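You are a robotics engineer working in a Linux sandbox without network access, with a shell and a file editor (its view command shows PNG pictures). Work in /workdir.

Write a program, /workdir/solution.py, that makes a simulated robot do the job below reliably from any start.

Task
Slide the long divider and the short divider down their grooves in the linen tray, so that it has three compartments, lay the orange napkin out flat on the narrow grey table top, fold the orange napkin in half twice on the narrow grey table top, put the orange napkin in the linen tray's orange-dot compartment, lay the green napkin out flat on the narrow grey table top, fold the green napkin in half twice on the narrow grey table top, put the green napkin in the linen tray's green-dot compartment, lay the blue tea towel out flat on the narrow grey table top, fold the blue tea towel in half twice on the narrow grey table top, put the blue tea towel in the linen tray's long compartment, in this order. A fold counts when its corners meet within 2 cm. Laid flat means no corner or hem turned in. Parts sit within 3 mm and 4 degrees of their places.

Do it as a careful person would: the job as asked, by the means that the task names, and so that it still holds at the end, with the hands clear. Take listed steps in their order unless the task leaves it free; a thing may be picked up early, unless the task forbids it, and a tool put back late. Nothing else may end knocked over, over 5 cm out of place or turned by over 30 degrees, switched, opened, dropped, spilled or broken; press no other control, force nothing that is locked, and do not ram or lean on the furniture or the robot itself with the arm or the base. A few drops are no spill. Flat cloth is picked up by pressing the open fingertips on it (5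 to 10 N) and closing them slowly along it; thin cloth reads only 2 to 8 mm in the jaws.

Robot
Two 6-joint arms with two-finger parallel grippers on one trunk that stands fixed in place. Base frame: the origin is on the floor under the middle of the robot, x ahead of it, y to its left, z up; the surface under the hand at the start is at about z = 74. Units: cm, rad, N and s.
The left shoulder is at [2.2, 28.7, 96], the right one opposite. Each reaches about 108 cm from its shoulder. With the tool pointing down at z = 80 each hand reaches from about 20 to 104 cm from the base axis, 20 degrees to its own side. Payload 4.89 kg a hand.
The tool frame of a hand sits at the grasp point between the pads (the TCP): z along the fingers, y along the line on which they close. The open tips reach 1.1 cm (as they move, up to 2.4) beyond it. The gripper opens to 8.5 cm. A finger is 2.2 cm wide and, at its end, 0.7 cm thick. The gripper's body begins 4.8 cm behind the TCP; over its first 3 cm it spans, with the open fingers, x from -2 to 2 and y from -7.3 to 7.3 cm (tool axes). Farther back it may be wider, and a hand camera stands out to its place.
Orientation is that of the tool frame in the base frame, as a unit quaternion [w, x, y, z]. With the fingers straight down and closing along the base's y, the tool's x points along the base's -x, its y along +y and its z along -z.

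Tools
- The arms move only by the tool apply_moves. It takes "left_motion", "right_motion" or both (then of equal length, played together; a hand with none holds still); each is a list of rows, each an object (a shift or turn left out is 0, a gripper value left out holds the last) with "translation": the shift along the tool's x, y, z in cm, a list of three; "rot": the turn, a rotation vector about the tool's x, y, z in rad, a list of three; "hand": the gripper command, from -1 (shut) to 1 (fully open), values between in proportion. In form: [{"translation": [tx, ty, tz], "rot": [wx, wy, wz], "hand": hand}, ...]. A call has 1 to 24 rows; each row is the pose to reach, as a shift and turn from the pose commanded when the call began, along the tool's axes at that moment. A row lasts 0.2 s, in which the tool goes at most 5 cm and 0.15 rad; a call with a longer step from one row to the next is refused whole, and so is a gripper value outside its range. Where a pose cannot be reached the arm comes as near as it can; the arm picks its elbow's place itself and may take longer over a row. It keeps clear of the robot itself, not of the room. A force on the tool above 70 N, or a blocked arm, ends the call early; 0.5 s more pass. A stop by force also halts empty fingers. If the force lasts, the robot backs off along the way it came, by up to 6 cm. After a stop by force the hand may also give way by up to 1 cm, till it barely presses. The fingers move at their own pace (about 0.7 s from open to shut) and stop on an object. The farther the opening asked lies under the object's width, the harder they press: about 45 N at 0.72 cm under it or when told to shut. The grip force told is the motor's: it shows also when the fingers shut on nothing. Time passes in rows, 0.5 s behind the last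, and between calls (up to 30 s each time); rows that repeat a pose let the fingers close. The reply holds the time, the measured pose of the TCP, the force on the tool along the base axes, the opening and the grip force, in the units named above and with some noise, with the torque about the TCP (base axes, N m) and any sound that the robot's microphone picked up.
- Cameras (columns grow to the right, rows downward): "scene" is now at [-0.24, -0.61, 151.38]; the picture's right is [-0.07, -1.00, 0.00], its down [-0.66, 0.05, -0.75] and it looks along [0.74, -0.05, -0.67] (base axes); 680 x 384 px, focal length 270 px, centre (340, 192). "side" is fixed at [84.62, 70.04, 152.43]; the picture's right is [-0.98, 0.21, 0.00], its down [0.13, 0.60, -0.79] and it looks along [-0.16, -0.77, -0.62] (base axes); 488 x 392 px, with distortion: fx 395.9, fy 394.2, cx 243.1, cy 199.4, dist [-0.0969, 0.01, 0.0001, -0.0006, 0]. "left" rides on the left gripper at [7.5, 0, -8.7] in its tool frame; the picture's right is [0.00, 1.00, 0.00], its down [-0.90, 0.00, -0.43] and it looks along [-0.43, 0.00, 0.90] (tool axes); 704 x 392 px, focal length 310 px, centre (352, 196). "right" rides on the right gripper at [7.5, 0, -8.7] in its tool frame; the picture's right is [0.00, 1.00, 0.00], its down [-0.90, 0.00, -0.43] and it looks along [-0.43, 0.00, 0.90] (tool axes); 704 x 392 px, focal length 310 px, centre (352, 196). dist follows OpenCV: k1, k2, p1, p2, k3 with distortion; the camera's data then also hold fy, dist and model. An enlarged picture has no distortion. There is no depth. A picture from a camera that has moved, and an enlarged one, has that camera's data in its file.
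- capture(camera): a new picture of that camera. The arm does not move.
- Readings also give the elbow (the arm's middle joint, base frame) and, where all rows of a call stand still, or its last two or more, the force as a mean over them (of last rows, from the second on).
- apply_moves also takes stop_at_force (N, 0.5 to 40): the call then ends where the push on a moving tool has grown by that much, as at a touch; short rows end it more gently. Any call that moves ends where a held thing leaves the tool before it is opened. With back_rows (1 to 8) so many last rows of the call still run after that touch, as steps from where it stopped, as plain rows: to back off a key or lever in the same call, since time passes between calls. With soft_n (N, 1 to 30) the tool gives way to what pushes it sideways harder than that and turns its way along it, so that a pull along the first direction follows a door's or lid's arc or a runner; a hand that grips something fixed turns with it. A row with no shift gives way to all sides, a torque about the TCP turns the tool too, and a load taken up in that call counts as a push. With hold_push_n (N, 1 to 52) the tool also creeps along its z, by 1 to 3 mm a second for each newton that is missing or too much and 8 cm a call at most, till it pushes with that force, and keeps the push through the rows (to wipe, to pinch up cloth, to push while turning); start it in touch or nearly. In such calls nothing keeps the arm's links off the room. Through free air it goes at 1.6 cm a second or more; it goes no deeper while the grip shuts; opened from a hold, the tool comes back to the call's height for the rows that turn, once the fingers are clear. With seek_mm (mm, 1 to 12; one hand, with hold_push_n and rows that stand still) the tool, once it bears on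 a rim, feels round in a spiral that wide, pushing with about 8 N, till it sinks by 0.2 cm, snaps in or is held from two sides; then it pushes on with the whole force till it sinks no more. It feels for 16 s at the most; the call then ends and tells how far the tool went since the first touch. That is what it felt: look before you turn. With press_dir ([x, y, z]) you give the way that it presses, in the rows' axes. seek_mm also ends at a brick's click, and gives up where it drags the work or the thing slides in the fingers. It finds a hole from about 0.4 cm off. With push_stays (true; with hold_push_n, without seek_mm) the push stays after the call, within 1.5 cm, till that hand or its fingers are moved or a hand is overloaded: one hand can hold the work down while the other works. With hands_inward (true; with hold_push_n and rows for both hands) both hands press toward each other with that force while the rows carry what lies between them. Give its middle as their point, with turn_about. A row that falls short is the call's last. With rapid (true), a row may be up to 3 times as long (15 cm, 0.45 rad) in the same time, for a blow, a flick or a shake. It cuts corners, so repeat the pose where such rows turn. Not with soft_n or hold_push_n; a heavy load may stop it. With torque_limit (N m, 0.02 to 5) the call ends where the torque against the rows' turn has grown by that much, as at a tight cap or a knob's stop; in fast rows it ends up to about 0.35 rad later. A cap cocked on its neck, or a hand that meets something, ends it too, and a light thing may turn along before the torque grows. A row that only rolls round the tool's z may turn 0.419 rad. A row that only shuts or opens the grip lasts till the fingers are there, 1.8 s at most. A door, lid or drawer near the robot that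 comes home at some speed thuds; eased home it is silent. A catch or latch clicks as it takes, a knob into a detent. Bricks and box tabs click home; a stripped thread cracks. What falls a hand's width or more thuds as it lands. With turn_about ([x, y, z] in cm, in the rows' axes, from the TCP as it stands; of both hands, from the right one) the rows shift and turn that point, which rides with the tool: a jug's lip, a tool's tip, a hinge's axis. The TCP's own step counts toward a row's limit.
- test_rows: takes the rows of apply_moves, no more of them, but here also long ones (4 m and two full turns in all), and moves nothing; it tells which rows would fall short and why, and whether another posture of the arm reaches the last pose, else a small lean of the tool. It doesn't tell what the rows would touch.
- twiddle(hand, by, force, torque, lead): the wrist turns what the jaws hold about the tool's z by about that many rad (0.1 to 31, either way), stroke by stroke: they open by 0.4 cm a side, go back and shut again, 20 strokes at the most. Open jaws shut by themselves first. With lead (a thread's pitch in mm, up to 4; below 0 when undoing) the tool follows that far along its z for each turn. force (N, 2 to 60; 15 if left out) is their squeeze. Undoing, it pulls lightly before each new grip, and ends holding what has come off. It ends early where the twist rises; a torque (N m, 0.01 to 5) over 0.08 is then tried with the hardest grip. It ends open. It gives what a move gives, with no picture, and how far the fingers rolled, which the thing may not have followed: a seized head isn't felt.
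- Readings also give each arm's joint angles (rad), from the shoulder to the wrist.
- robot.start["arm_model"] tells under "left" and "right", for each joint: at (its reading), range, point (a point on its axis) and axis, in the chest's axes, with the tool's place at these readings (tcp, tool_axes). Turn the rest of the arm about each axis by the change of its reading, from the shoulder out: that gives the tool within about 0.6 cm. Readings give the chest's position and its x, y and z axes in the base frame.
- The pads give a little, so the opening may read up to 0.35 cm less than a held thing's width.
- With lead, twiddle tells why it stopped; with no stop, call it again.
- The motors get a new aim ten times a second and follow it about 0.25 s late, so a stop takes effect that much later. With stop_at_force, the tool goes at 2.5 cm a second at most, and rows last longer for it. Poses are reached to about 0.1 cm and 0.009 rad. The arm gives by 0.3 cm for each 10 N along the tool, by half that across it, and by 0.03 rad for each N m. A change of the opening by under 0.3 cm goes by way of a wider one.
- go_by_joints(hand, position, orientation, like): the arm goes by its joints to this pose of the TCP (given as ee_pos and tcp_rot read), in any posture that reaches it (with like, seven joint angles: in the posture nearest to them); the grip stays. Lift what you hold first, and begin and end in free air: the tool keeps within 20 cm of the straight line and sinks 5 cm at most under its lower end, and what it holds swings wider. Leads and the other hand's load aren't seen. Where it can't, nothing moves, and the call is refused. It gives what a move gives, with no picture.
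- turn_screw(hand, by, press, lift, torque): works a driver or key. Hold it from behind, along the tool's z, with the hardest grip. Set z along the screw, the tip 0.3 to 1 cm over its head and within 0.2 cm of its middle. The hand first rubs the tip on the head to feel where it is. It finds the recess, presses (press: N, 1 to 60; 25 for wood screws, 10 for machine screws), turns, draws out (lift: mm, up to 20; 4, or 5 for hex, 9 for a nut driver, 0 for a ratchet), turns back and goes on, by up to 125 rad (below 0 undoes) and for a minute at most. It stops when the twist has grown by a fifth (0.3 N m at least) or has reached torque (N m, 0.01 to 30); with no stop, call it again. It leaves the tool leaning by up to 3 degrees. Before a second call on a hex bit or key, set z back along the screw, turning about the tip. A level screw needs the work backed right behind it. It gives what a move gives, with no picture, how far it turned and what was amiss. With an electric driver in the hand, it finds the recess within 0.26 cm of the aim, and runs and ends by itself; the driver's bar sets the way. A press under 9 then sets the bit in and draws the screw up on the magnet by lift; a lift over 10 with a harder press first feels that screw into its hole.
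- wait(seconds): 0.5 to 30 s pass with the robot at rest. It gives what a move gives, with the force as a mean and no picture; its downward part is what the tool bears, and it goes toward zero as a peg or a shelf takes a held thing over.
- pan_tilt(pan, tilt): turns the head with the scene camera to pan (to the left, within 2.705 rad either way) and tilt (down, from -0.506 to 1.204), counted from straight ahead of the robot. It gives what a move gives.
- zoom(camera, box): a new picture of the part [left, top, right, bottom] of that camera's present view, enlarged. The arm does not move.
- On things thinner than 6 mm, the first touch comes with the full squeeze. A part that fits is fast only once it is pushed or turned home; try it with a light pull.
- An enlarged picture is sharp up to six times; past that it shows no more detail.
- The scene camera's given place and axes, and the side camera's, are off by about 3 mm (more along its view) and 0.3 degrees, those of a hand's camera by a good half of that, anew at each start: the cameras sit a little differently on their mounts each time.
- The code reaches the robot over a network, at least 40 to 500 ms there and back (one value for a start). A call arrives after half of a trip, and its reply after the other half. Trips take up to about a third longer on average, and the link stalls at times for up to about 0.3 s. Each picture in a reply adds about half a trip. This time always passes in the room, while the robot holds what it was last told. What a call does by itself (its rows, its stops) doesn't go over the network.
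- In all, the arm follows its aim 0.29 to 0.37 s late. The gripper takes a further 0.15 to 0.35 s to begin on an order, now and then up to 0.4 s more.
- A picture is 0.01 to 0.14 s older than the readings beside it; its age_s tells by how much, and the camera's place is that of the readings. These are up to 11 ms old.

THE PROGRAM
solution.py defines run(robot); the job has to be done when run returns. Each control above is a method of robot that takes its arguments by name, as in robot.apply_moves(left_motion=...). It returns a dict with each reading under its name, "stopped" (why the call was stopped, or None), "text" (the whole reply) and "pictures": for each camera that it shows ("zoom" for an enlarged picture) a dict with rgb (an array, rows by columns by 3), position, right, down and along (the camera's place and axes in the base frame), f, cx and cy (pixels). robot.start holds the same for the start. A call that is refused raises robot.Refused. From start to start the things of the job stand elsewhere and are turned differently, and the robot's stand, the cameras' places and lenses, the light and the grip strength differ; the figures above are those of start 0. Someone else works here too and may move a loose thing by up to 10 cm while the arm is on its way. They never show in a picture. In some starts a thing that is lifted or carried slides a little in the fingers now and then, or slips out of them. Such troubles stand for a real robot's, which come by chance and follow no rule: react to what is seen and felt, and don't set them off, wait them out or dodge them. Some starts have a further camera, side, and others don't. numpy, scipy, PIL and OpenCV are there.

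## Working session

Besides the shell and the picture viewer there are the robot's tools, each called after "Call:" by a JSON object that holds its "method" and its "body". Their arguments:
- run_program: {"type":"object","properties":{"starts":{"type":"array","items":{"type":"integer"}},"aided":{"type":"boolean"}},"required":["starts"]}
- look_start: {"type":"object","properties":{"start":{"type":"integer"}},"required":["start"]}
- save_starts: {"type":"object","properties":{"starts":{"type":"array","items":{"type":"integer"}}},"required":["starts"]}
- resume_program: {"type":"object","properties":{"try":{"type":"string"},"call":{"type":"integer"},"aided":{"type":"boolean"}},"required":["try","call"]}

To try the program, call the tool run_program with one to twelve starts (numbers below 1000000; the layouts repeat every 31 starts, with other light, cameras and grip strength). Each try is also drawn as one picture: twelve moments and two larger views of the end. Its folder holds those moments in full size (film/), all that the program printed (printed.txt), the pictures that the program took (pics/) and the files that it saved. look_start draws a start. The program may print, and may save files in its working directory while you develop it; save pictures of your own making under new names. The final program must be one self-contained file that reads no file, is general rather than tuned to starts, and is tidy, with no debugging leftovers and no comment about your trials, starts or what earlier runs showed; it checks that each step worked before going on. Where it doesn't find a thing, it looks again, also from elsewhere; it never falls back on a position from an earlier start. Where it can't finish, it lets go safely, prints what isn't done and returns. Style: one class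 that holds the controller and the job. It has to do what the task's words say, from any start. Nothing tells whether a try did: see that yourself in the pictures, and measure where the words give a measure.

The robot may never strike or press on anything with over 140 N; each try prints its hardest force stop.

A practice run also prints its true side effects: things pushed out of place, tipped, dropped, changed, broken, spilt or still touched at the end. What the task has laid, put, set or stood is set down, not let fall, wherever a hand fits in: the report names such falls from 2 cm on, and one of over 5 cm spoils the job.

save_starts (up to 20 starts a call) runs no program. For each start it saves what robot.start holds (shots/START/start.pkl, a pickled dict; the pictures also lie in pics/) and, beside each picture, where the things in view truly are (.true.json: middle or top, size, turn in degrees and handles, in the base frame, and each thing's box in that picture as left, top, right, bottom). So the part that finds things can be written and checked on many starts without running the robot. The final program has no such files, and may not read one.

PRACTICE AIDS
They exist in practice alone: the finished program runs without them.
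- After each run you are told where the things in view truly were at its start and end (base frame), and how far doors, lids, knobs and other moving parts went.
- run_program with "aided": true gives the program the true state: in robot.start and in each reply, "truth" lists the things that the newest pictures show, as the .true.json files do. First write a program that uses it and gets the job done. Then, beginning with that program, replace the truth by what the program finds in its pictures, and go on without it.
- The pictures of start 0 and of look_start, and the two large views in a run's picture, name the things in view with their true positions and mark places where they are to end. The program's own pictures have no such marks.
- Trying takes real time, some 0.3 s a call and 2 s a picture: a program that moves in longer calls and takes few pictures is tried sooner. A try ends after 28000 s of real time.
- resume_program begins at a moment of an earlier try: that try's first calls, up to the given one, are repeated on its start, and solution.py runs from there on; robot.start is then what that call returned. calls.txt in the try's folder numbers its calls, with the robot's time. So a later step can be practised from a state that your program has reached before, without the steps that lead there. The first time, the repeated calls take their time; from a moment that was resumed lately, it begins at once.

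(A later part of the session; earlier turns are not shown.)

```bash
cd /workdir; for s in 0 1 2 3; do echo "=== $s"; cut -c1-330 runs/009_start$s/log.txt | grep -v -E " (spot|above|down|pinch|hang|laid) " ; done
```

```text
=== 0
   0.0     0 c0 p0 variant orange napkin 0
  17.5    24 c9 p4 tray [81.71, -56.99, 4.73] 0.81 [-0.03, 0.32, -0.05] [0.37, -0.02, 0.17]
  21.7    32 c11 p5 divider [67.07, -13.73, 0.02] [0.6, 35.12] 1.0 79.38
  42.6    67 c19 p5 home [-0.03, -0.05, -0.02, 0.0, -0.0, 0.0] [-0.6, 0.2, 0.8]
  47.7    74 c23 p6 tray True [81.7, -56.99, 4.73]
  47.7    74 c23 p6 TRUTH [[[81.7, -57.0, 76.5], -89.0, 0], [[81.6, -56.4, 77.0], -89.0, 0]]
  54.3    84 c27 p8 divider [70.48, -13.68, 3.16] [0.59, 17.3] 1.0 79.3
  77.8   119 c36 p8 home [0.05, 0.08, -0.01, -0.0, 0.0, -0.0] [-1.2, -0.7, 0.8]
  83.9   126 c40 p9 tray True [81.7, -57.0, 4.73]
  83.9   126 c40 p9 TRUTH [[[81.7, -57.0, 76.5], -89.0, 0], [[81.6, -47.4, 77.0], -179.0, 0]]
  86.6   130 c42 p10 stand [68.75, -13.75, 3.12] 0.75
  89.1   134 c44 p11 stand [68.75, -13.75, 0.04] 0.93
  98.0   144 c47 p11 gripped right [68.57, -9.2, 73.8, 1.61, 0.0, 0.0] F [-0.08, -0.09, 0.16] gap 5.41 gf 44.9
 102.2   150 c48 p11 carried right [86.51, -64.9, 75.79, 0.02, 0.0, -0.0] F [0.4, -0.5, -0.3] gap 5.41 gf 44.2
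 104.0   153 c49 p11 put right [86.45, -64.9, 74.38, 0.02, 0.0, -0.0] F [-0.1, 0.1, 0.0] gap 5.41 gf 44.6
 130.9   241 c65 p15 STATE 0 195.88 [18.91, 15.35] [2.37, 5.89, 3.78, 3.1] [[91.8, -8.8, 74.6], [79.3, -14.9, 74.1], [78.8, -23.3, 74.8], [93.7, -21.4, 74.7]]
 130.9   241 c65 p15 tips [[[78.8, -23.03], [2.39, 2.02, 2.33], 2], [[84.85, -24.96], [2.57, 2.37, 2.35], -1], [[93.06, -22.43], [1.48, 1.49, 1.98], 3], [[83.46, -9.98], [2.15, 1.94, 1.69], -1], [[79.56, -15.29], [1.7, 1.31, 1.4], 1], [[77.03, -19.91], [1.78, 1.45, 1.66], -1]]
 130.9   241 c65 p15 spread 2 3 1 0 1
 155.1   306 c72 p15 pinch+ left [84.68, -11.04, 74.26, 1.0, 0.16, -0.21] F [-1.15, 0.72, 5.71] gap 0.22 gf 20.5
 155.1   306 c72 p15 pinch+ right [92.8, -21.0, 74.16, 0.23, -0.07, 0.23] F [0.31, 0.71, 4.69] gap 0.17 gf 6.9
 162.9   343 c75 p16 stretched True 19.87 [[63.5, 7.4, 87.3], [60.9, 9.1, 87.6], [63.2, -21.2, 106.3], [64.8, -20.4, 106.5]]
 162.9   343 c75 p16 taut left [64.99, 1.71, 105.86, -0.78, -0.0, -0.26] F [-0.6, -2.9, -0.6] gap 0.22 gf 20.0
 162.9   343 c75 p16 taut right [65.09, -18.16, 105.92, 0.78, -0.0, 0.26] F [0.3, 2.3, 0.4] gap 0.17 gf 6.4
 172.7   390 c82 p19 STATE 1 690.69 [27.85, 27.49] [5.53, 0.7, 0.85, 0.76] [[80.7, 10.8, 74.1], [73.5, -15.6, 74.1], [99.8, -22.6, 74.9], [101.9, 1.6, 74.7]]
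 172.7   390 c82 p19 tips [[[73.82, -15.44], [1.76, 1.66, 1.67], 1], [[99.98, -22.37], [1.93, 1.65, 1.58], 2], [[101.98, 1.41], [2.53, 2.4, 2.54], 3], [[80.89, 10.2], [1.77, 1.62, 1.6], 0]]
 172.7   390 c82 p19 spread 0 3 1 1 -1
 194.8   459 c89 p19 pinch+ left [81.46, 8.79, 74.11, 0.48, 0.0, -0.01] F [-0.88, -4.97, 5.24] gap 0.24 gf 5.2
 194.8   459 c89 p19 pinch+ right [74.94, -14.75, 74.1, -1.05, -0.0, 0.0] F [0.76, 4.21, 5.79] gap 0.18 gf 45.0
 200.0   479 c92 p20 stretched True 24.74 [[98.8, 4.3, 100.0], [96.9, 4.2, 106.4], [97.6, -21.4, 106.8], [101.4, -23.5, 81.8]]
 200.0   479 c92 p20 taut left [97.6, 4.03, 105.36, 0.79, 0.54, -0.22] F [0.3, -2.5, 0.0] gap 0.15 gf 45.5
 200.0   479 c92 p20 taut right [97.43, -20.71, 105.66, -0.79, 0.38, 0.09] F [-0.9, 2.3, -0.7] gap 0.18 gf 44.4
 209.2   512 c99 p23 STATE 2 715.44 [27.61, 27.36] [1.82, 1.58, 1.56, 0.46] [[86.5, 5.4, 75.2], [62.5, 5.1, 74.1], [62.4, -21.1, 74.1], [89.3, -20.6, 74.8]]
 209.2   512 c99 p23 FOLD [74.91, -7.96, 0.05] [27.61, 27.36] [[86.5, 5.4, 75.2], [62.5, 5.1, 74.1], [62.4, -21.1, 74.1], [89.3, -20.6, 74.8]]
 232.3   571 c106 p23 pinch+ left [86.8, 4.94, 74.11, -1.53, 0.0, 0.01] F [-1.07, 0.27, 5.37] gap 0.0 gf 4.0
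 232.3   571 c106 p23 pinch+ right [88.18, -19.47, 74.13, 1.62, 0.0, 0.0] F [1.26, -0.14, 5.29] gap 0.14 gf 19.6
 236.8   586 c107 p23 folded left [62.51, 3.63, 74.96, -1.53, 0.0, 0.0] F [-0.1, 0.3, -0.3] gap 0.0 gf 4.4
 236.8   586 c107 p23 folded right [63.67, -20.75, 74.96, 1.62, -0.0, 0.0] F [0.3, -0.2, 0.3] gap 0.14 gf 19.7
 236.8   586 c107 p23 [[78.2, 1.2, 74.1], [62.9, 4.8, 74.1], [63.7, -22.5, 74.8], [75.5, -22.3, 75.6]]
 243.5   603 c114 p27 FOLD1 [72.32, -10.04, -0.21] [18.64, 28.21] [[78.2, 1.2, 74.1], [63.0, 4.8, 74.1], [62.4, -22.2, 74.7], [75.6, -22.2, 75.5]]
 258.5   643 c119 p28 [[77.6, 0.5, 74.1], [63.6, 3.2, 74.1], [65.3, -13.3, 78.0], [81.7, -10.3, 74.9]]
 265.4   662 c124 p30 FOLD2 [72.18, -4.21, 0.13] [20.1, 16.19] [[77.5, 0.4, 74.2], [63.6, 3.2, 74.1], [64.1, -13.8, 76.9], [82.1, -10.4, 74.6]]
 286.3   753 c132 p30 pinch+ right [73.03, -10.51, 74.37, 0.13, -0.0, 0.01] F [0.77, -1.16, 6.1] gap 0.51 gf 7.0
 288.7   776 c134 p31 [[72.6, -3.1, 88.0], [65.1, -14.3, 92.5], [74.9, -15.5, 80.5], [78.4, -9.2, 88.8]]
 299.3   814 c140 p33 PUT [73.88, -22.92, 0.15] [17.22, 15.5] [[81.4, -16.6, 75.4], [67.8, -16.4, 75.2], [66.5, -31.3, 75.7], [78.0, -29.0, 75.4]]
=== 1
   0.0     0 c0 p0 variant green napkin 0
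  15.8    20 c9 p4 tray [83.51, -62.53, 1.66] 0.8 [0.06, 0.19, 0.28] [-0.11, -0.09, 0.41]
  20.4    27 c11 p5 divider [67.31, -8.54, 3.11] [0.6, 35.08] 1.0 79.35
  40.2    60 c19 p5 home [-0.2, -0.04, -0.01, 0.0, 0.0, 0.0] [0.3, 0.0, 1.0]
  45.2    68 c23 p6 tray True [83.51, -62.52, 1.66]
  45.2    68 c23 p6 TRUTH [[[83.5, -62.6, 76.5], 96.0, 0], [[83.6, -63.3, 77.0], 96.0, 0]]
  52.2    80 c27 p8 divider [70.8, -8.64, 3.1] [1.13, 17.1] 0.86 79.02
  75.7   120 c36 p8 home [0.11, -0.05, -0.8, 0.0, 0.0, 0.0] [-0.5, -1.0, 8.7]
  81.8   130 c40 p9 tray True [83.48, -62.53, 1.66]
  81.8   130 c40 p9 TRUTH [[[83.5, -62.6, 76.5], 96.0, 0], [[84.4, -71.8, 77.0], -175.0, 0]]
  85.6   136 c42 p10 stand [69.25, -8.75, 3.04] 0.64
  87.9   141 c44 p11 stand [69.25, -8.5, 3.08] 0.92
  97.0   152 c47 p11 gripped right [68.88, -13.14, 73.87, 1.51, 0.0, 0.0] F [0.01, -0.11, 0.14] gap 5.43 gf 31.5
 100.5   158 c48 p11 carried right [78.39, -55.03, 75.68, 0.09, -0.0, -0.0] F [-0.3, 0.4, -0.4] gap 5.43 gf 31.4
 102.2   162 c49 p11 put right [78.2, -54.89, 74.47, 0.09, 0.0, -0.0] F [0.2, 0.0, 0.2] gap 5.43 gf 31.1
 152.3   354 c75 p15 STATE 0 232.62 [24.98, 14.93] [1.88, 4.39, 3.13, 6.5] [[78.6, 34.3, 74.1], [64.0, 24.1, 74.1], [72.0, 11.4, 74.1], [84.5, 20.8, 74.0]]
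 152.3   354 c75 p15 tips [[[65.07, 14.55], [2.04, 1.93, 1.99], -1], [[71.79, 12.11], [2.02, 1.77, 1.65], 2], [[82.43, 20.34], [1.37, 1.34, 1.75], -1], [[83.09, 25.08], [2.43, 2.26, 2.5], -1], [[83.43, 31.47], [2.52, 2.21, 2.04], -1], [[79.05, 33.94], [1.76, 1.6, 1.37], 0], [[64.74, 24.98], [2.23, 1.83, 1.9], 1]]
 152.3   354 c75 p15 spread 1 6 1 1 -1
 165.3   389 c77 p15    STOP stopped in row 7 (right hand): the held thing left the tool; the commanded pose is now the measured one
 175.8   433 c82 p15 pinch+ left [65.67, 24.15, 74.41, 0.73, 0.13, -0.27] F [0.09, 0.09, 0.63] gap 0.24 gf 11.0
 175.8   433 c82 p15 pinch+ right [71.01, 13.13, 74.13, 0.62, -0.14, 0.26] F [0.03, 0.05, 0.08] gap 0.04 gf 24.4
 190.2   527 c86 p16 stretched False 39.91 [[97.7, 23.0, 78.8], [93.5, 15.9, 80.0], [99.8, 10.1, 84.6], [106.2, 20.9, 85.8]]
 190.2   527 c86 p16 taut left [97.77, 16.17, 106.0, 0.79, 0.36, -0.4] F [0.0, -0.1, -0.3] gap 0.21 gf 10.9
 190.2   527 c86 p16 taut right [97.54, -23.74, 106.06, -0.78, 0.33, 0.36] F [0.1, -0.1, 0.4] gap 0.04 gf 25.0
 200.3   580 c93 p19 STATE 1 328.69 [33.14, 17.16] [0.57, 2.25, 9.23, 11.73] [[93.3, 20.4, 78.8], [61.7, 16.7, 74.1], [62.6, 12.6, 74.2], [80.6, 3.4, 74.1]]
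 200.3   580 c93 p19 tips [[[61.82, 14.0], [2.48, 2.33, 1.89], -1], [[80.5, 4.01], [2.19, 2.03, 2.06], 3], [[93.96, 22.08], [1.25, 1.03, 0.87], -1], [[61.89, 16.6], [2.22, 2.26, 1.93], 1]]
 200.3   580 c93 p19 spread 1 2 1 0 1
 218.2   686 c100 p19 pinch+ left [93.27, 21.79, 74.51, -1.14, 0.01, -0.0] F [0.77, 0.13, 5.4] gap 0.48 gf 32.1
 218.2   686 c100 p19 pinch+ right [80.29, 5.44, 74.16, 0.32, 0.0, 0.01] F [-0.99, 1.38, 6.92] gap 0.18 gf 7.2
 231.1   780 c104 p20 stretched False 39.49 [[66.6, -17.5, 76.7], [63.5, -17.3, 75.1], [60.9, -28.4, 81.9], [68.2, -29.6, 86.1]]
 231.1   780 c104 p20 taut left [64.97, 15.99, 105.97, -0.79, -0.01, 0.0] F [-0.3, 0.3, 0.0] gap 0.4 gf 31.7
 231.1   780 c104 p20 taut right [65.1, -23.51, 105.9, 0.79, -0.0, -0.0] F [0.6, 0.4, -1.0] gap 0.18 gf 6.4
 241.5   844 c111 p23 STATE 2 308.94 [36.49, 14.14] [1.33, 1.47, 9.4, 9.39] [[67.6, -14.3, 74.1], [66.9, -15.7, 74.1], [99.5, -25.1, 76.3], [101.4, -22.8, 76.1]]
 241.5   844 c111 p23 tips [[[82.34, -30.75], [2.57, 2.43, 2.34], -1], [[102.61, -23.21], [1.97, 1.8, 1.41], 3], [[67.26, -15.43], [2.12, 1.77, 1.19], 1]]
 241.5   844 c111 p23 drag 2 1
 274.0   957 c123 p26 STATE 3 223.12 [31.76, 12.27] [5.51, 4.58, 5.02, 1.11] [[63.5, -1.7, 75.7], [62.2, -3.6, 74.1], [93.3, -9.2, 75.2], [91.0, -2.1, 75.2]]
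 274.0   957 c123 p26 tips [[[63.07, -3.74], [1.86, 1.68, 1.17], 1], [[82.82, -9.48], [2.34, 2.4, 2.62], -1], [[92.97, -9.69], [2.16, 1.8, 1.54], 2], [[84.59, 2.45], [2.14, 2.01, 1.87], -1]]
 274.0   957 c123 p26 spread 0 3 1 0 -1
 293.5  1050 c130 p26 pinch+ left [84.52, 1.5, 74.27, 0.19, 0.0, -0.0] F [-0.28, 0.9, 6.13] gap 0.23 gf 25.5
 293.5  1050 c130 p26 pinch+ right [64.4, -3.11, 74.2, -1.13, 0.01, 0.0] F [1.25, -0.37, 6.12] gap 0.17 gf 7.1
 300.7  1090 c133 p27 stretched True 27.06 [[100.2, 14.3, 91.3], [96.0, -16.5, 104.8], [97.8, -17.3, 105.5], [100.2, 14.3, 91.3]]
 300.7  1090 c133 p27 taut left [97.66, 9.69, 105.86, 0.79, 0.48, -0.18] F [-0.6, -1.7, 0.7] gap 0.23 gf 26.0
 300.7  1090 c133 p27 taut right [97.73, -17.37, 105.62, -0.79, 0.42, 0.12] F [-0.3, 1.8, -0.6] gap 0.17 gf 6.8
 310.4  1135 c140 p30 STATE 4 565.12 [23.81, 28.05] [1.11, 5.9, 0.88, 1.92] [[79.4, 13.4, 74.2], [62.2, 10.2, 75.6], [61.5, -17.1, 74.3], [83.4, -12.3, 74.1]]
 310.4  1135 c140 p30 tips [[[61.41, -16.59], [2.46, 1.95, 1.64], 2], [[83.72, -11.08], [2.41, 2.33, 2.05], 3], [[79.27, 13.29], [1.84, 1.94, 1.88], 0], [[62.43, 10.15], [2.23, 2.2, 2.05], 1]]
 310.4  1135 c140 p30 spread 0 3 1 1 -1
 328.6  1200 c147 p30 pinch+ left [63.21, 9.85, 74.17, 0.88, 0.01, -0.01] F [0.81, -2.97, 5.67] gap 0.22 gf 23.4
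 328.6  1200 c147 p30 pinch+ right [62.02, -15.43, 74.19, -0.59, -0.0, 0.01] F [-0.7, 2.57, 6.61] gap 0.32 gf 10.2
 334.1  1227 c150 p31 stretched True 25.21 [[99.7, 13.0, 94.1], [99.5, 13.0, 92.5], [96.9, -16.9, 107.4], [99.4, -18.0, 106.7]]
 334.1  1227 c150 p31 taut left [97.58, 8.67, 105.61, 0.78, 0.49, -0.18] F [-0.3, -3.0, -0.1] gap 0.22 gf 22.6
 334.1  1227 c150 p31 taut right [97.58, -16.54, 105.66, -0.78, 0.42, 0.12] F [-0.3, 3.1, 0.1] gap 0.25 gf 7.3
 343.2  1256 c157 p34 STATE 5 553.38 [23.32, 28.15] [1.17, 6.1, 0.9, 2.08] [[77.8, 13.2, 74.1], [61.3, 8.4, 76.7], [61.7, -17.8, 75.9], [82.9, -12.3, 74.1]]
=== 2
   0.0     0 c0 p0 variant blue tea towel 0
  19.2    24 c9 p4 tray [82.72, -57.74, 4.72] 0.8 [-0.01, 0.06, 0.21] [-0.04, 0.03, 0.22]
  24.1    32 c11 p5 divider [64.94, -12.58, 0.01] [0.61, 35.12] 1.0 79.38
  45.8    66 c19 p5 home [-0.03, -0.01, -0.84, 0.0, -0.01, -0.0] [-4.0, -1.4, 8.4]
  51.7    76 c23 p6 tray True [82.7, -57.74, 4.71]
  51.7    76 c23 p6 TRUTH [[[82.7, -57.8, 76.5], -90.0, 0], [[82.6, -57.0, 77.0], -90.0, 0]]
  58.6    88 c27 p8 divider [68.48, -12.6, 3.14] [0.58, 17.27] 1.0 79.26
  83.3   132 c36 p8 home [-0.12, -0.28, -0.14, -0.0, 0.01, -0.01] [-0.6, -1.0, -0.4]
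  89.8   142 c40 p9 tray True [82.69, -57.73, 4.72]
  89.8   142 c40 p9 TRUTH [[[82.7, -57.8, 76.5], -90.0, 0], [[82.6, -48.5, 77.0], -180.0, 0]]
  92.9   147 c42 p10 stand [66.75, -12.75, 3.12] 0.92
  95.7   152 c44 p11 stand [66.75, -12.75, 3.12] 0.94
 104.7   163 c47 p11 gripped right [66.65, -17.42, 73.93, 1.55, 0.0, -0.0] F [-0.02, 0.03, 0.03] gap 5.41 gf 20.8
 108.7   170 c48 p11 carried right [78.0, -65.9, 75.6, -0.0, 0.0, 0.0] F [-0.1, 0.9, -0.5] gap 5.41 gf 20.2
 110.5   174 c49 p11 put right [78.09, -65.72, 74.54, 0.01, 0.0, 0.0] F [0.6, 0.3, 0.0] gap 5.41 gf 20.7
 174.2   372 c76 p15 STATE 0 286.38 [25.36, 16.61] [7.47, 2.67, 3.6, 3.81] [[78.4, 12.4, 74.9], [78.5, 0.8, 77.1], [96.5, -3.5, 74.1], [93.7, 11.6, 74.8]]
 174.2   372 c76 p15 tips [[[81.49, -1.67], [2.31, 2.38, 2.24], -1], [[92.32, 0.24], [2.47, 2.28, 2.66], -1], [[96.12, -3.21], [2.22, 2.04, 1.86], 2], [[101.72, 1.15], [2.27, 1.98, 1.83], -1], [[81.94, 14.73], [2.04, 1.91, 1.92], -1], [[78.02, 11.46], [2.13, 1.85, 1.92], 0], [[77.04, 6.13], [2.48, 2.11, 1.98], -1]]
 174.2   372 c76 p15 spread 2 4 1 0 1
 194.2   478 c83 p15 pinch+ left [82.31, 13.42, 74.4, -0.09, 0.0, -0.01] F [0.55, 0.22, 5.13] gap 0.32 gf 7.5
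 194.2   478 c83 p15 pinch+ right [96.56, -1.79, 74.61, -0.0, 0.3, 0.14] F [-0.26, 1.38, 6.15] gap 0.71 gf 10.6
 213.0   593 c88 p16 stretched False 51.98 [[64.5, 26.6, 116.3], [64.0, -26.9, 116.3], [64.0, -26.9, 116.3], [66.2, 25.2, 116.9]]
 213.0   593 c88 p16 taut left [65.04, 25.98, 115.93, -0.79, -0.0, 0.0] F [-0.2, -3.2, -0.8] gap 0.26 gf 6.4
 213.0   593 c88 p16 taut right [64.96, -26.0, 116.08, 0.78, -0.0, 0.0] F [-0.3, 1.9, -0.6] gap 0.19 gf 21.1
 224.4   634 c95 p19 STATE 1 801.5 [27.66, 51.19] [1.82, 17.25, 13.52, 3.24] [[101.6, 25.2, 74.3], [83.0, 9.2, 74.1], [77.2, -8.6, 74.1], [102.3, -23.7, 75.0]]
 224.4   634 c95 p19 tips [[[102.52, -23.98], [2.42, 2.19, 1.83], 3], [[103.17, 24.02], [2.48, 2.16, 2.11], -1], [[100.55, 26.48], [2.14, 2.18, 1.71], -1], [[83.41, 9.1], [1.8, 1.63, 1.61], 1], [[77.57, -8.42], [1.69, 1.65, 1.6], 2]]
 224.4   634 c95 p19 spread 0 2 1 0 1
 244.7   708 c102 p19 pinch+ left [99.99, 24.94, 74.27, -0.19, 0.21, -0.04] F [-1.18, 0.34, 5.8] gap 0.28 gf 3.5
 244.7   708 c102 p19 pinch+ right [101.55, -22.85, 74.4, 0.73, 0.28, 0.07] F [-0.77, 2.04, 6.37] gap 0.74 gf 2.2
 253.4   750 c105 p20 stretched False 52.67 [[75.1, 34.3, 74.6], [57.5, 23.0, 77.3], [64.9, 18.6, 87.5], [76.9, 26.6, 74.5]]
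 253.4   750 c105 p20 taut left [65.17, 26.4, 116.02, -0.78, 0.01, -0.01] F [-0.5, 0.4, -0.7] gap 0.2 gf 1.8
 253.4   750 c105 p20 taut right [64.9, -26.27, 115.91, 0.78, -0.0, 0.0] F [0.0, 0.3, -0.3] gap 0.0 gf 16.9
 265.1   799 c112 p23 STATE 2 540.75 [42.02, 21.6] [14.35, 9.65, 1.1, 4.19] [[96.7, 27.1, 76.2], [64.0, 30.6, 74.5], [59.8, 14.7, 74.1], [99.0, 24.9, 75.0]]
 265.1   799 c112 p23 tips [[[60.07, 15.07], [1.7, 1.61, 1.58], 2], [[74.84, 18.07], [2.22, 2.2, 2.9], -1], [[99.74, 26.0], [2.04, 1.79, 1.11], 3], [[77.39, 35.96], [2.22, 2.64, 2.98], -1], [[72.01, 38.25], [2.47, 2.29, 2.16], -1], [[58.25, 21.26], [2.52, 2.43, 2.35], -1]]
 265.1   799 c112 p23 spread 0 2 1 1 1
 289.7   907 c119 p23 pinch+ left [99.22, 25.96, 74.25, -1.58, 0.14, -0.03] F [-2.33, -1.47, 4.75] gap 0.19 gf 21.3
 289.7   907 c119 p23 pinch+ right [60.4, 16.38, 74.14, -0.51, 0.0, 0.01] F [2.41, 1.42, 5.84] gap 0.01 gf 8.4
 299.6   958 c122 p24 stretched False 51.61 [[80.4, 28.2, 75.6], [52.8, 24.5, 76.5], [62.7, 18.1, 88.6], [81.0, 24.6, 74.5]]
 299.6   958 c122 p24 taut left [65.2, 25.83, 115.61, -0.79, 0.0, 0.0] F [0.3, 0.5, -0.1] gap 0.19 gf 20.8
 299.6   958 c122 p24 taut right [65.03, -25.78, 115.93, 0.78, 0.0, 0.0] F [-0.5, 0.4, 0.4] gap 0.01 gf 8.5
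 310.9  1010 c129 p27 STATE 3 510.62 [39.8, 20.19] [5.0, 7.79, 0.41, 7.98] [[70.3, 34.0, 76.2], [59.2, 16.3, 74.9], [96.8, 19.5, 74.5], [98.7, 24.2, 76.3]]
 310.9  1010 c129 p27 tips [[[59.32, 17.07], [1.9, 1.46, 1.17], 1], [[86.45, 12.76], [2.3, 2.1, 2.11], -1], [[100.12, 25.81], [2.11, 1.84, 1.37], -1], [[82.47, 32.45], [2.45, 2.32, 2.28], -1], [[71.11, 35.11], [2.38, 2.25, 2.18], 0]]
 310.9  1010 c129 p27 spread 1 4 0 1 1
 326.5  1090 c134 p28 stretched True 24.32 [[65.0, 16.4, 101.8], [62.4, -13.8, 116.3], [68.4, -12.9, 105.2], [71.5, 11.6, 104.8]]
 326.5  1090 c134 p28 taut left [65.3, 11.93, 115.98, -0.79, -0.01, -0.01] F [-0.5, -5.6, -1.3] gap 0.26 gf 21.0
 326.5  1090 c134 p28 taut right [64.76, -12.39, 115.85, 0.79, -0.0, 0.01] F [0.5, 6.4, -0.5] gap 0.31 gf 20.9
 339.8  1161 c141 p31 STATE 4 441.44 [18.06, 35.25] [7.19, 1.54, 1.44, 7.06] [[96.6, 14.1, 75.9], [80.8, 14.9, 74.5], [91.6, -15.4, 74.6], [101.0, -11.5, 75.8]]
 339.8  1161 c141 p31 tips [[[91.73, -15.05], [2.4, 2.3, 1.9], 2], [[102.21, -11.63], [2.15, 1.81, 1.66], 3], [[100.91, 12.27], [2.26, 2.26, 2.3], -1], [[86.97, 18.49], [2.54, 2.34, 2.34], -1], [[81.31, 14.96], [2.16, 1.96, 1.79], 1]]
 339.8  1161 c141 p31 spread 0 4 1 1 -1
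 359.9  1228 c148 p31 pinch+ left [82.15, 14.35, 74.14, 1.23, -0.0, -0.0] F [0.07, -0.13, 6.24] gap 0.19 gf 3.6
 359.9  1228 c148 p31 pinch+ right [93.01, -14.06, 74.13, -0.89, 0.02, 0.01] F [-0.03, 1.42, 6.44] gap 0.28 gf 6.1
 368.4  1257 c151 p32    STOP stopped in row 19 (left hand): the held thing left the tool; the commanded pose is now the measured one
 368.4  1257 c151 p32 stretched True 41.37 [[93.5, -17.1, 74.1], [91.0, -32.6, 78.9], [94.7, -37.0, 82.7], [100.6, -19.9, 76.1]]
 368.4  1257 c151 p32 taut left [97.54, 20.75, 115.75, 0.78, 0.55, -0.15] F [0.9, 0.8, 0.4] gap 0.04 gf 0.1
 368.4  1257 c151 p32 taut right [97.74, -20.62, 115.81, -0.78, 0.54, 0.14] F [0.2, 0.6, -0.2] gap 0.28 gf 6.5
 378.9  1292 c158 p35 STATE 5 483.31 [42.13, 17.21] [2.24, 3.47, 8.67, 8.63] [[98.5, -13.6, 75.6], [60.5, -16.9, 74.1], [59.9, -21.5, 75.4], [93.8, -25.6, 75.1]]
=== 3
   0.0     0 c0 p0 variant orange napkin 1
  16.1    23 c9 p4 tray [82.75, -62.41, 1.41] 0.79 [-0.05, -0.11, -0.03] [-0.07, 0.17, 0.37]
  20.8    31 c11 p5 divider [70.69, -7.81, 3.05] [0.6, 35.0] 1.0 79.3
  41.7    67 c19 p5 home [-0.03, 0.11, 0.03, 0.0, 0.01, -0.0] [0.1, 0.0, 1.8]
  46.6    75 c23 p6 tray True [82.73, -62.39, 1.41]
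  46.6    75 c23 p6 TRUTH [[[82.7, -62.3, 76.5], 81.0, 0], [[82.7, -63.0, 77.0], 81.0, 0]]
  53.5    86 c27 p8 divider [74.02, -8.15, 3.05] [0.62, 17.23] 0.95 79.2
  77.7   121 c36 p8 home [0.19, -0.21, -0.09, -0.0, 0.0, -0.0] [-3.2, 2.5, 20.6]
  84.7   130 c40 p9 tray True [82.77, -62.41, 1.41]
  84.7   130 c40 p9 TRUTH [[[82.8, -62.4, 76.5], 81.0, 0], [[81.4, -71.8, 77.0], 171.0, 0]]
  87.8   135 c42 p10 stand [72.25, -8.0, 3.04] 0.93
  90.4   139 c44 p11 stand [72.25, -8.0, 3.04] 0.87
  98.8   148 c47 p11 gripped right [72.71, -3.42, 73.95, 1.47, -0.0, 0.01] F [-0.17, 0.09, 0.56] gap 5.38 gf 20.3
 102.8   154 c48 p11 carried right [88.49, -55.71, 75.84, -0.16, 0.0, 0.0] F [-0.1, 0.1, -0.4] gap 5.38 gf 20.4
 104.5   158 c49 p11 put right [88.77, -55.15, 74.55, -0.16, 0.0, -0.01] F [1.4, 0.4, 1.4] gap 5.38 gf 20.6
 137.4   269 c69 p15 STATE 0 209.88 [17.97, 15.53] [3.79, 2.91, 2.45, 3.1] [[87.3, -8.7, 74.1], [74.1, -15.9, 74.2], [78.2, -25.4, 74.5], [92.3, -20.4, 75.0]]
 137.4   269 c69 p15 tips [[[75.54, -18.88], [2.06, 2.32, 2.94], -1], [[77.8, -24.96], [2.43, 2.05, 1.66], 2], [[87.22, -24.17], [2.49, 2.3, 2.57], -1], [[87.13, -9.17], [2.14, 1.97, 2.11], 0], [[80.44, -11.57], [1.71, 1.69, 2.07], -1], [[74.82, -15.99], [1.77, 1.67, 2.2], 1]]
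 137.4   269 c69 p15 spread 1 4 1 0 -1
 155.3   322 c76 p15 pinch+ left [80.08, -13.03, 74.13, -0.25, -0.05, -0.3] F [-0.76, 2.69, 5.34] gap 0.0 gf 15.8
 155.3   322 c76 p15 pinch+ right [78.57, -23.49, 74.35, -0.62, 0.05, 0.29] F [-0.9, -0.83, 5.21] gap 0.33 gf 7.4
 169.5   396 c80 p16 stretched False 39.48 [[95.9, -20.4, 88.8], [90.6, -26.8, 88.2], [96.3, -34.7, 97.6], [106.4, -30.5, 90.2]]
 169.5   396 c80 p16 taut left [97.57, 11.27, 105.83, 0.78, 0.38, -0.43] F [-0.3, 0.0, -0.7] gap 0.0 gf 15.0
 169.5   396 c80 p16 taut right [97.59, -28.21, 106.04, -0.79, 0.32, 0.35] F [0.7, 1.4, -0.2] gap 0.33 gf 7.4
 181.3   453 c87 p19 STATE 1 310.38 [26.09, 16.28] [2.91, 2.88, 5.5, 5.5] [[62.3, -20.5, 74.5], [62.7, -30.7, 76.2], [80.2, -36.4, 74.1], [85.5, -23.9, 75.7]]
 181.3   453 c87 p19 tips [[[59.82, -25.0], [2.47, 2.51, 2.23], -1], [[79.89, -35.95], [1.74, 1.65, 1.68], 2], [[85.68, -24.41], [2.07, 1.89, 1.78], 3], [[81.68, -20.07], [2.08, 2.06, 2.08], -1]]
 181.3   453 c87 p19 spread 1 3 1 0 1
 203.5   527 c94 p19 pinch+ left [81.51, -21.78, 74.41, -0.19, 0.12, -0.37] F [-0.98, 3.04, 6.34] gap 0.2 gf 11.2
 203.5   527 c94 p19 pinch+ right [79.21, -34.45, 74.26, 0.77, 0.04, 0.24] F [-0.42, -0.2, 7.04] gap 0.0 gf 13.5
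 216.7   568 c98 p20 stretched False 39.83 [[67.1, 19.5, 82.5], [57.8, 18.8, 80.2], [61.8, 7.6, 86.0], [69.5, 6.3, 93.1]]
 216.7   568 c98 p20 taut left [65.02, 11.4, 105.94, -0.79, -0.0, -0.24] F [-0.5, 1.0, 0.3] gap 0.2 gf 11.7
 216.7   568 c98 p20 taut right [65.09, -28.43, 106.04, 0.79, 0.0, 0.24] F [-0.2, 0.2, -0.4] gap 0.0 gf 12.8
 229.0   614 c105 p23 STATE 2 223.75 [26.68, 11.45] [4.33, 2.12, 0.86, 4.01] [[73.8, 17.4, 76.1], [72.1, 8.8, 75.1], [97.1, 8.8, 74.1], [98.9, 11.2, 74.1]]
 229.0   614 c105 p23 tips [[[73.05, 8.78], [2.48, 1.92, 1.68], 1], [[84.03, 7.71], [2.39, 2.39, 2.95], -1], [[99.61, 11.3], [1.78, 1.61, 1.45], 3], [[74.98, 17.66], [2.44, 2.13, 1.98], 0]]
 229.0   614 c105 p23 spread 1 3 0 1 -1
 255.8   751 c112 p23 pinch+ left [75.58, 16.62, 74.55, 0.68, 0.21, -0.21] F [1.03, -0.21, 5.84] gap 0.3 gf 21.8
 255.8   751 c112 p23 pinch+ right [83.25, 9.47, 74.3, 0.5, -0.07, 0.31] F [-0.89, -0.71, 6.94] gap 0.2 gf 7.4
 261.3   808 c115 p24    STOP stopped in row 5 (right hand): the held thing left the tool; the commanded pose is now the measured one
 261.3   808 c115 p24 stretched True 12.96 [[104.7, 0.7, 94.8], [94.7, -1.5, 94.6], [95.5, -8.8, 91.7], [104.1, -7.3, 81.0]]
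 261.3   808 c115 p24 taut left [97.73, -2.07, 105.49, 0.79, 0.51, -0.55] F [-0.3, 0.9, -0.3] gap 0.3 gf 20.5
 261.3   808 c115 p24 taut right [97.72, -15.03, 105.64, -0.79, 0.35, 0.4] F [0.2, 0.1, 0.2] gap 0.02 gf 0.1
 272.5   885 c122 p27 STATE 3 270.19 [28.04, 16.2] [6.47, 9.8, 2.5, 0.33] [[63.5, -2.3, 77.0], [62.9, -7.0, 74.8], [89.3, -14.0, 74.3], [86.1, 2.1, 74.2]]
 272.5   885 c122 p27 tips [[[63.04, -6.7], [2.46, 2.13, 1.93], 1], [[88.93, -14.25], [1.32, 0.97, 0.94], 2], [[85.8, -7.3], [2.54, 2.4, 2.97], -1], [[85.82, 1.85], [1.87, 1.73, 1.67], 3], [[62.92, -3.4], [2.14, 1.86, 1.62], 0]]
 272.5   885 c122 p27 spread 1 3 1 1 1
 289.7   955 c129 p27 pinch+ left [85.1, 0.88, 74.27, -1.04, 0.04, -0.19] F [-0.11, 0.28, 5.78] gap 0.22 gf 1.3
 289.7   955 c129 p27 pinch+ right [88.11, -13.48, 74.21, 0.83, -0.04, 0.19] F [-1.05, -0.91, 5.6] gap 0.17 gf 7.7
 297.0   990 c132 p28 stretched True 23.7 [[59.7, -16.5, 83.0], [59.1, -23.2, 81.6], [64.9, -30.3, 80.1], [70.5, -23.2, 82.5]]
 297.0   990 c132 p28 taut left [64.89, 3.32, 105.7, -0.79, -0.0, -0.2] F [-0.8, 0.3, -1.8] gap 0.07 gf 0.1
 297.0   990 c132 p28 taut right [65.03, -20.38, 105.79, 0.79, -0.0, 0.2] F [-0.3, -0.3, -0.2] gap 0.17 gf 7.6
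 308.8  1030 c139 p31 STATE 4 309.12 [36.04, 14.79] [11.36, 6.14, 3.4, 1.15] [[99.5, -17.9, 74.1], [64.4, -25.4, 74.2], [70.6, -31.1, 75.3], [100.9, -18.6, 74.8]]
 308.8  1030 c139 p31 tips [[[70.72, -31.16], [2.26, 2.29, 2.15], 2], [[100.93, -19.0], [1.4, 0.96, 0.69], 3], [[75.36, -14.64], [2.29, 2.17, 2.0], -1], [[65.07, -25.26], [1.7, 1.42, 1.46], 1]]
 308.8  1030 c139 p31 spread 0 2 1 0 -1
 326.9  1095 c146 p31 pinch+ left [75.89, -15.6, 74.21, 0.51, -0.06, -0.18] F [-0.97, 1.13, 5.98] gap 0.19 gf 7.7
 326.9  1095 c146 p31 pinch+ right [71.2, -29.47, 74.13, -0.34, 0.07, 0.18] F [-1.49, -0.81, 6.87] gap 0.3 gf 6.2
 332.8  1118 c149 p32 stretched True 18.12 [[95.9, 3.0, 100.4], [91.3, -15.1, 103.7], [97.0, -19.7, 89.5], [103.1, 5.6, 98.5]]
 332.8  1118 c149 p32 taut left [97.65, 0.58, 105.8, 0.78, 0.52, -0.44] F [0.6, -1.9, -0.8] gap 0.19 gf 7.9
 332.8  1118 c149 p32 taut right [97.75, -17.55, 105.76, -0.78, 0.37, 0.3] F [0.2, 2.3, -0.4] gap 0.21 gf 4.2
 343.4  1162 c156 p35 STATE 5 540.56 [25.03, 26.16] [0.57, 5.78, 1.9, 5.27] [[62.6, 3.7, 76.4], [56.8, -15.1, 71.7], [78.2, -18.1, 74.2], [87.3, 2.6, 74.1]]
```

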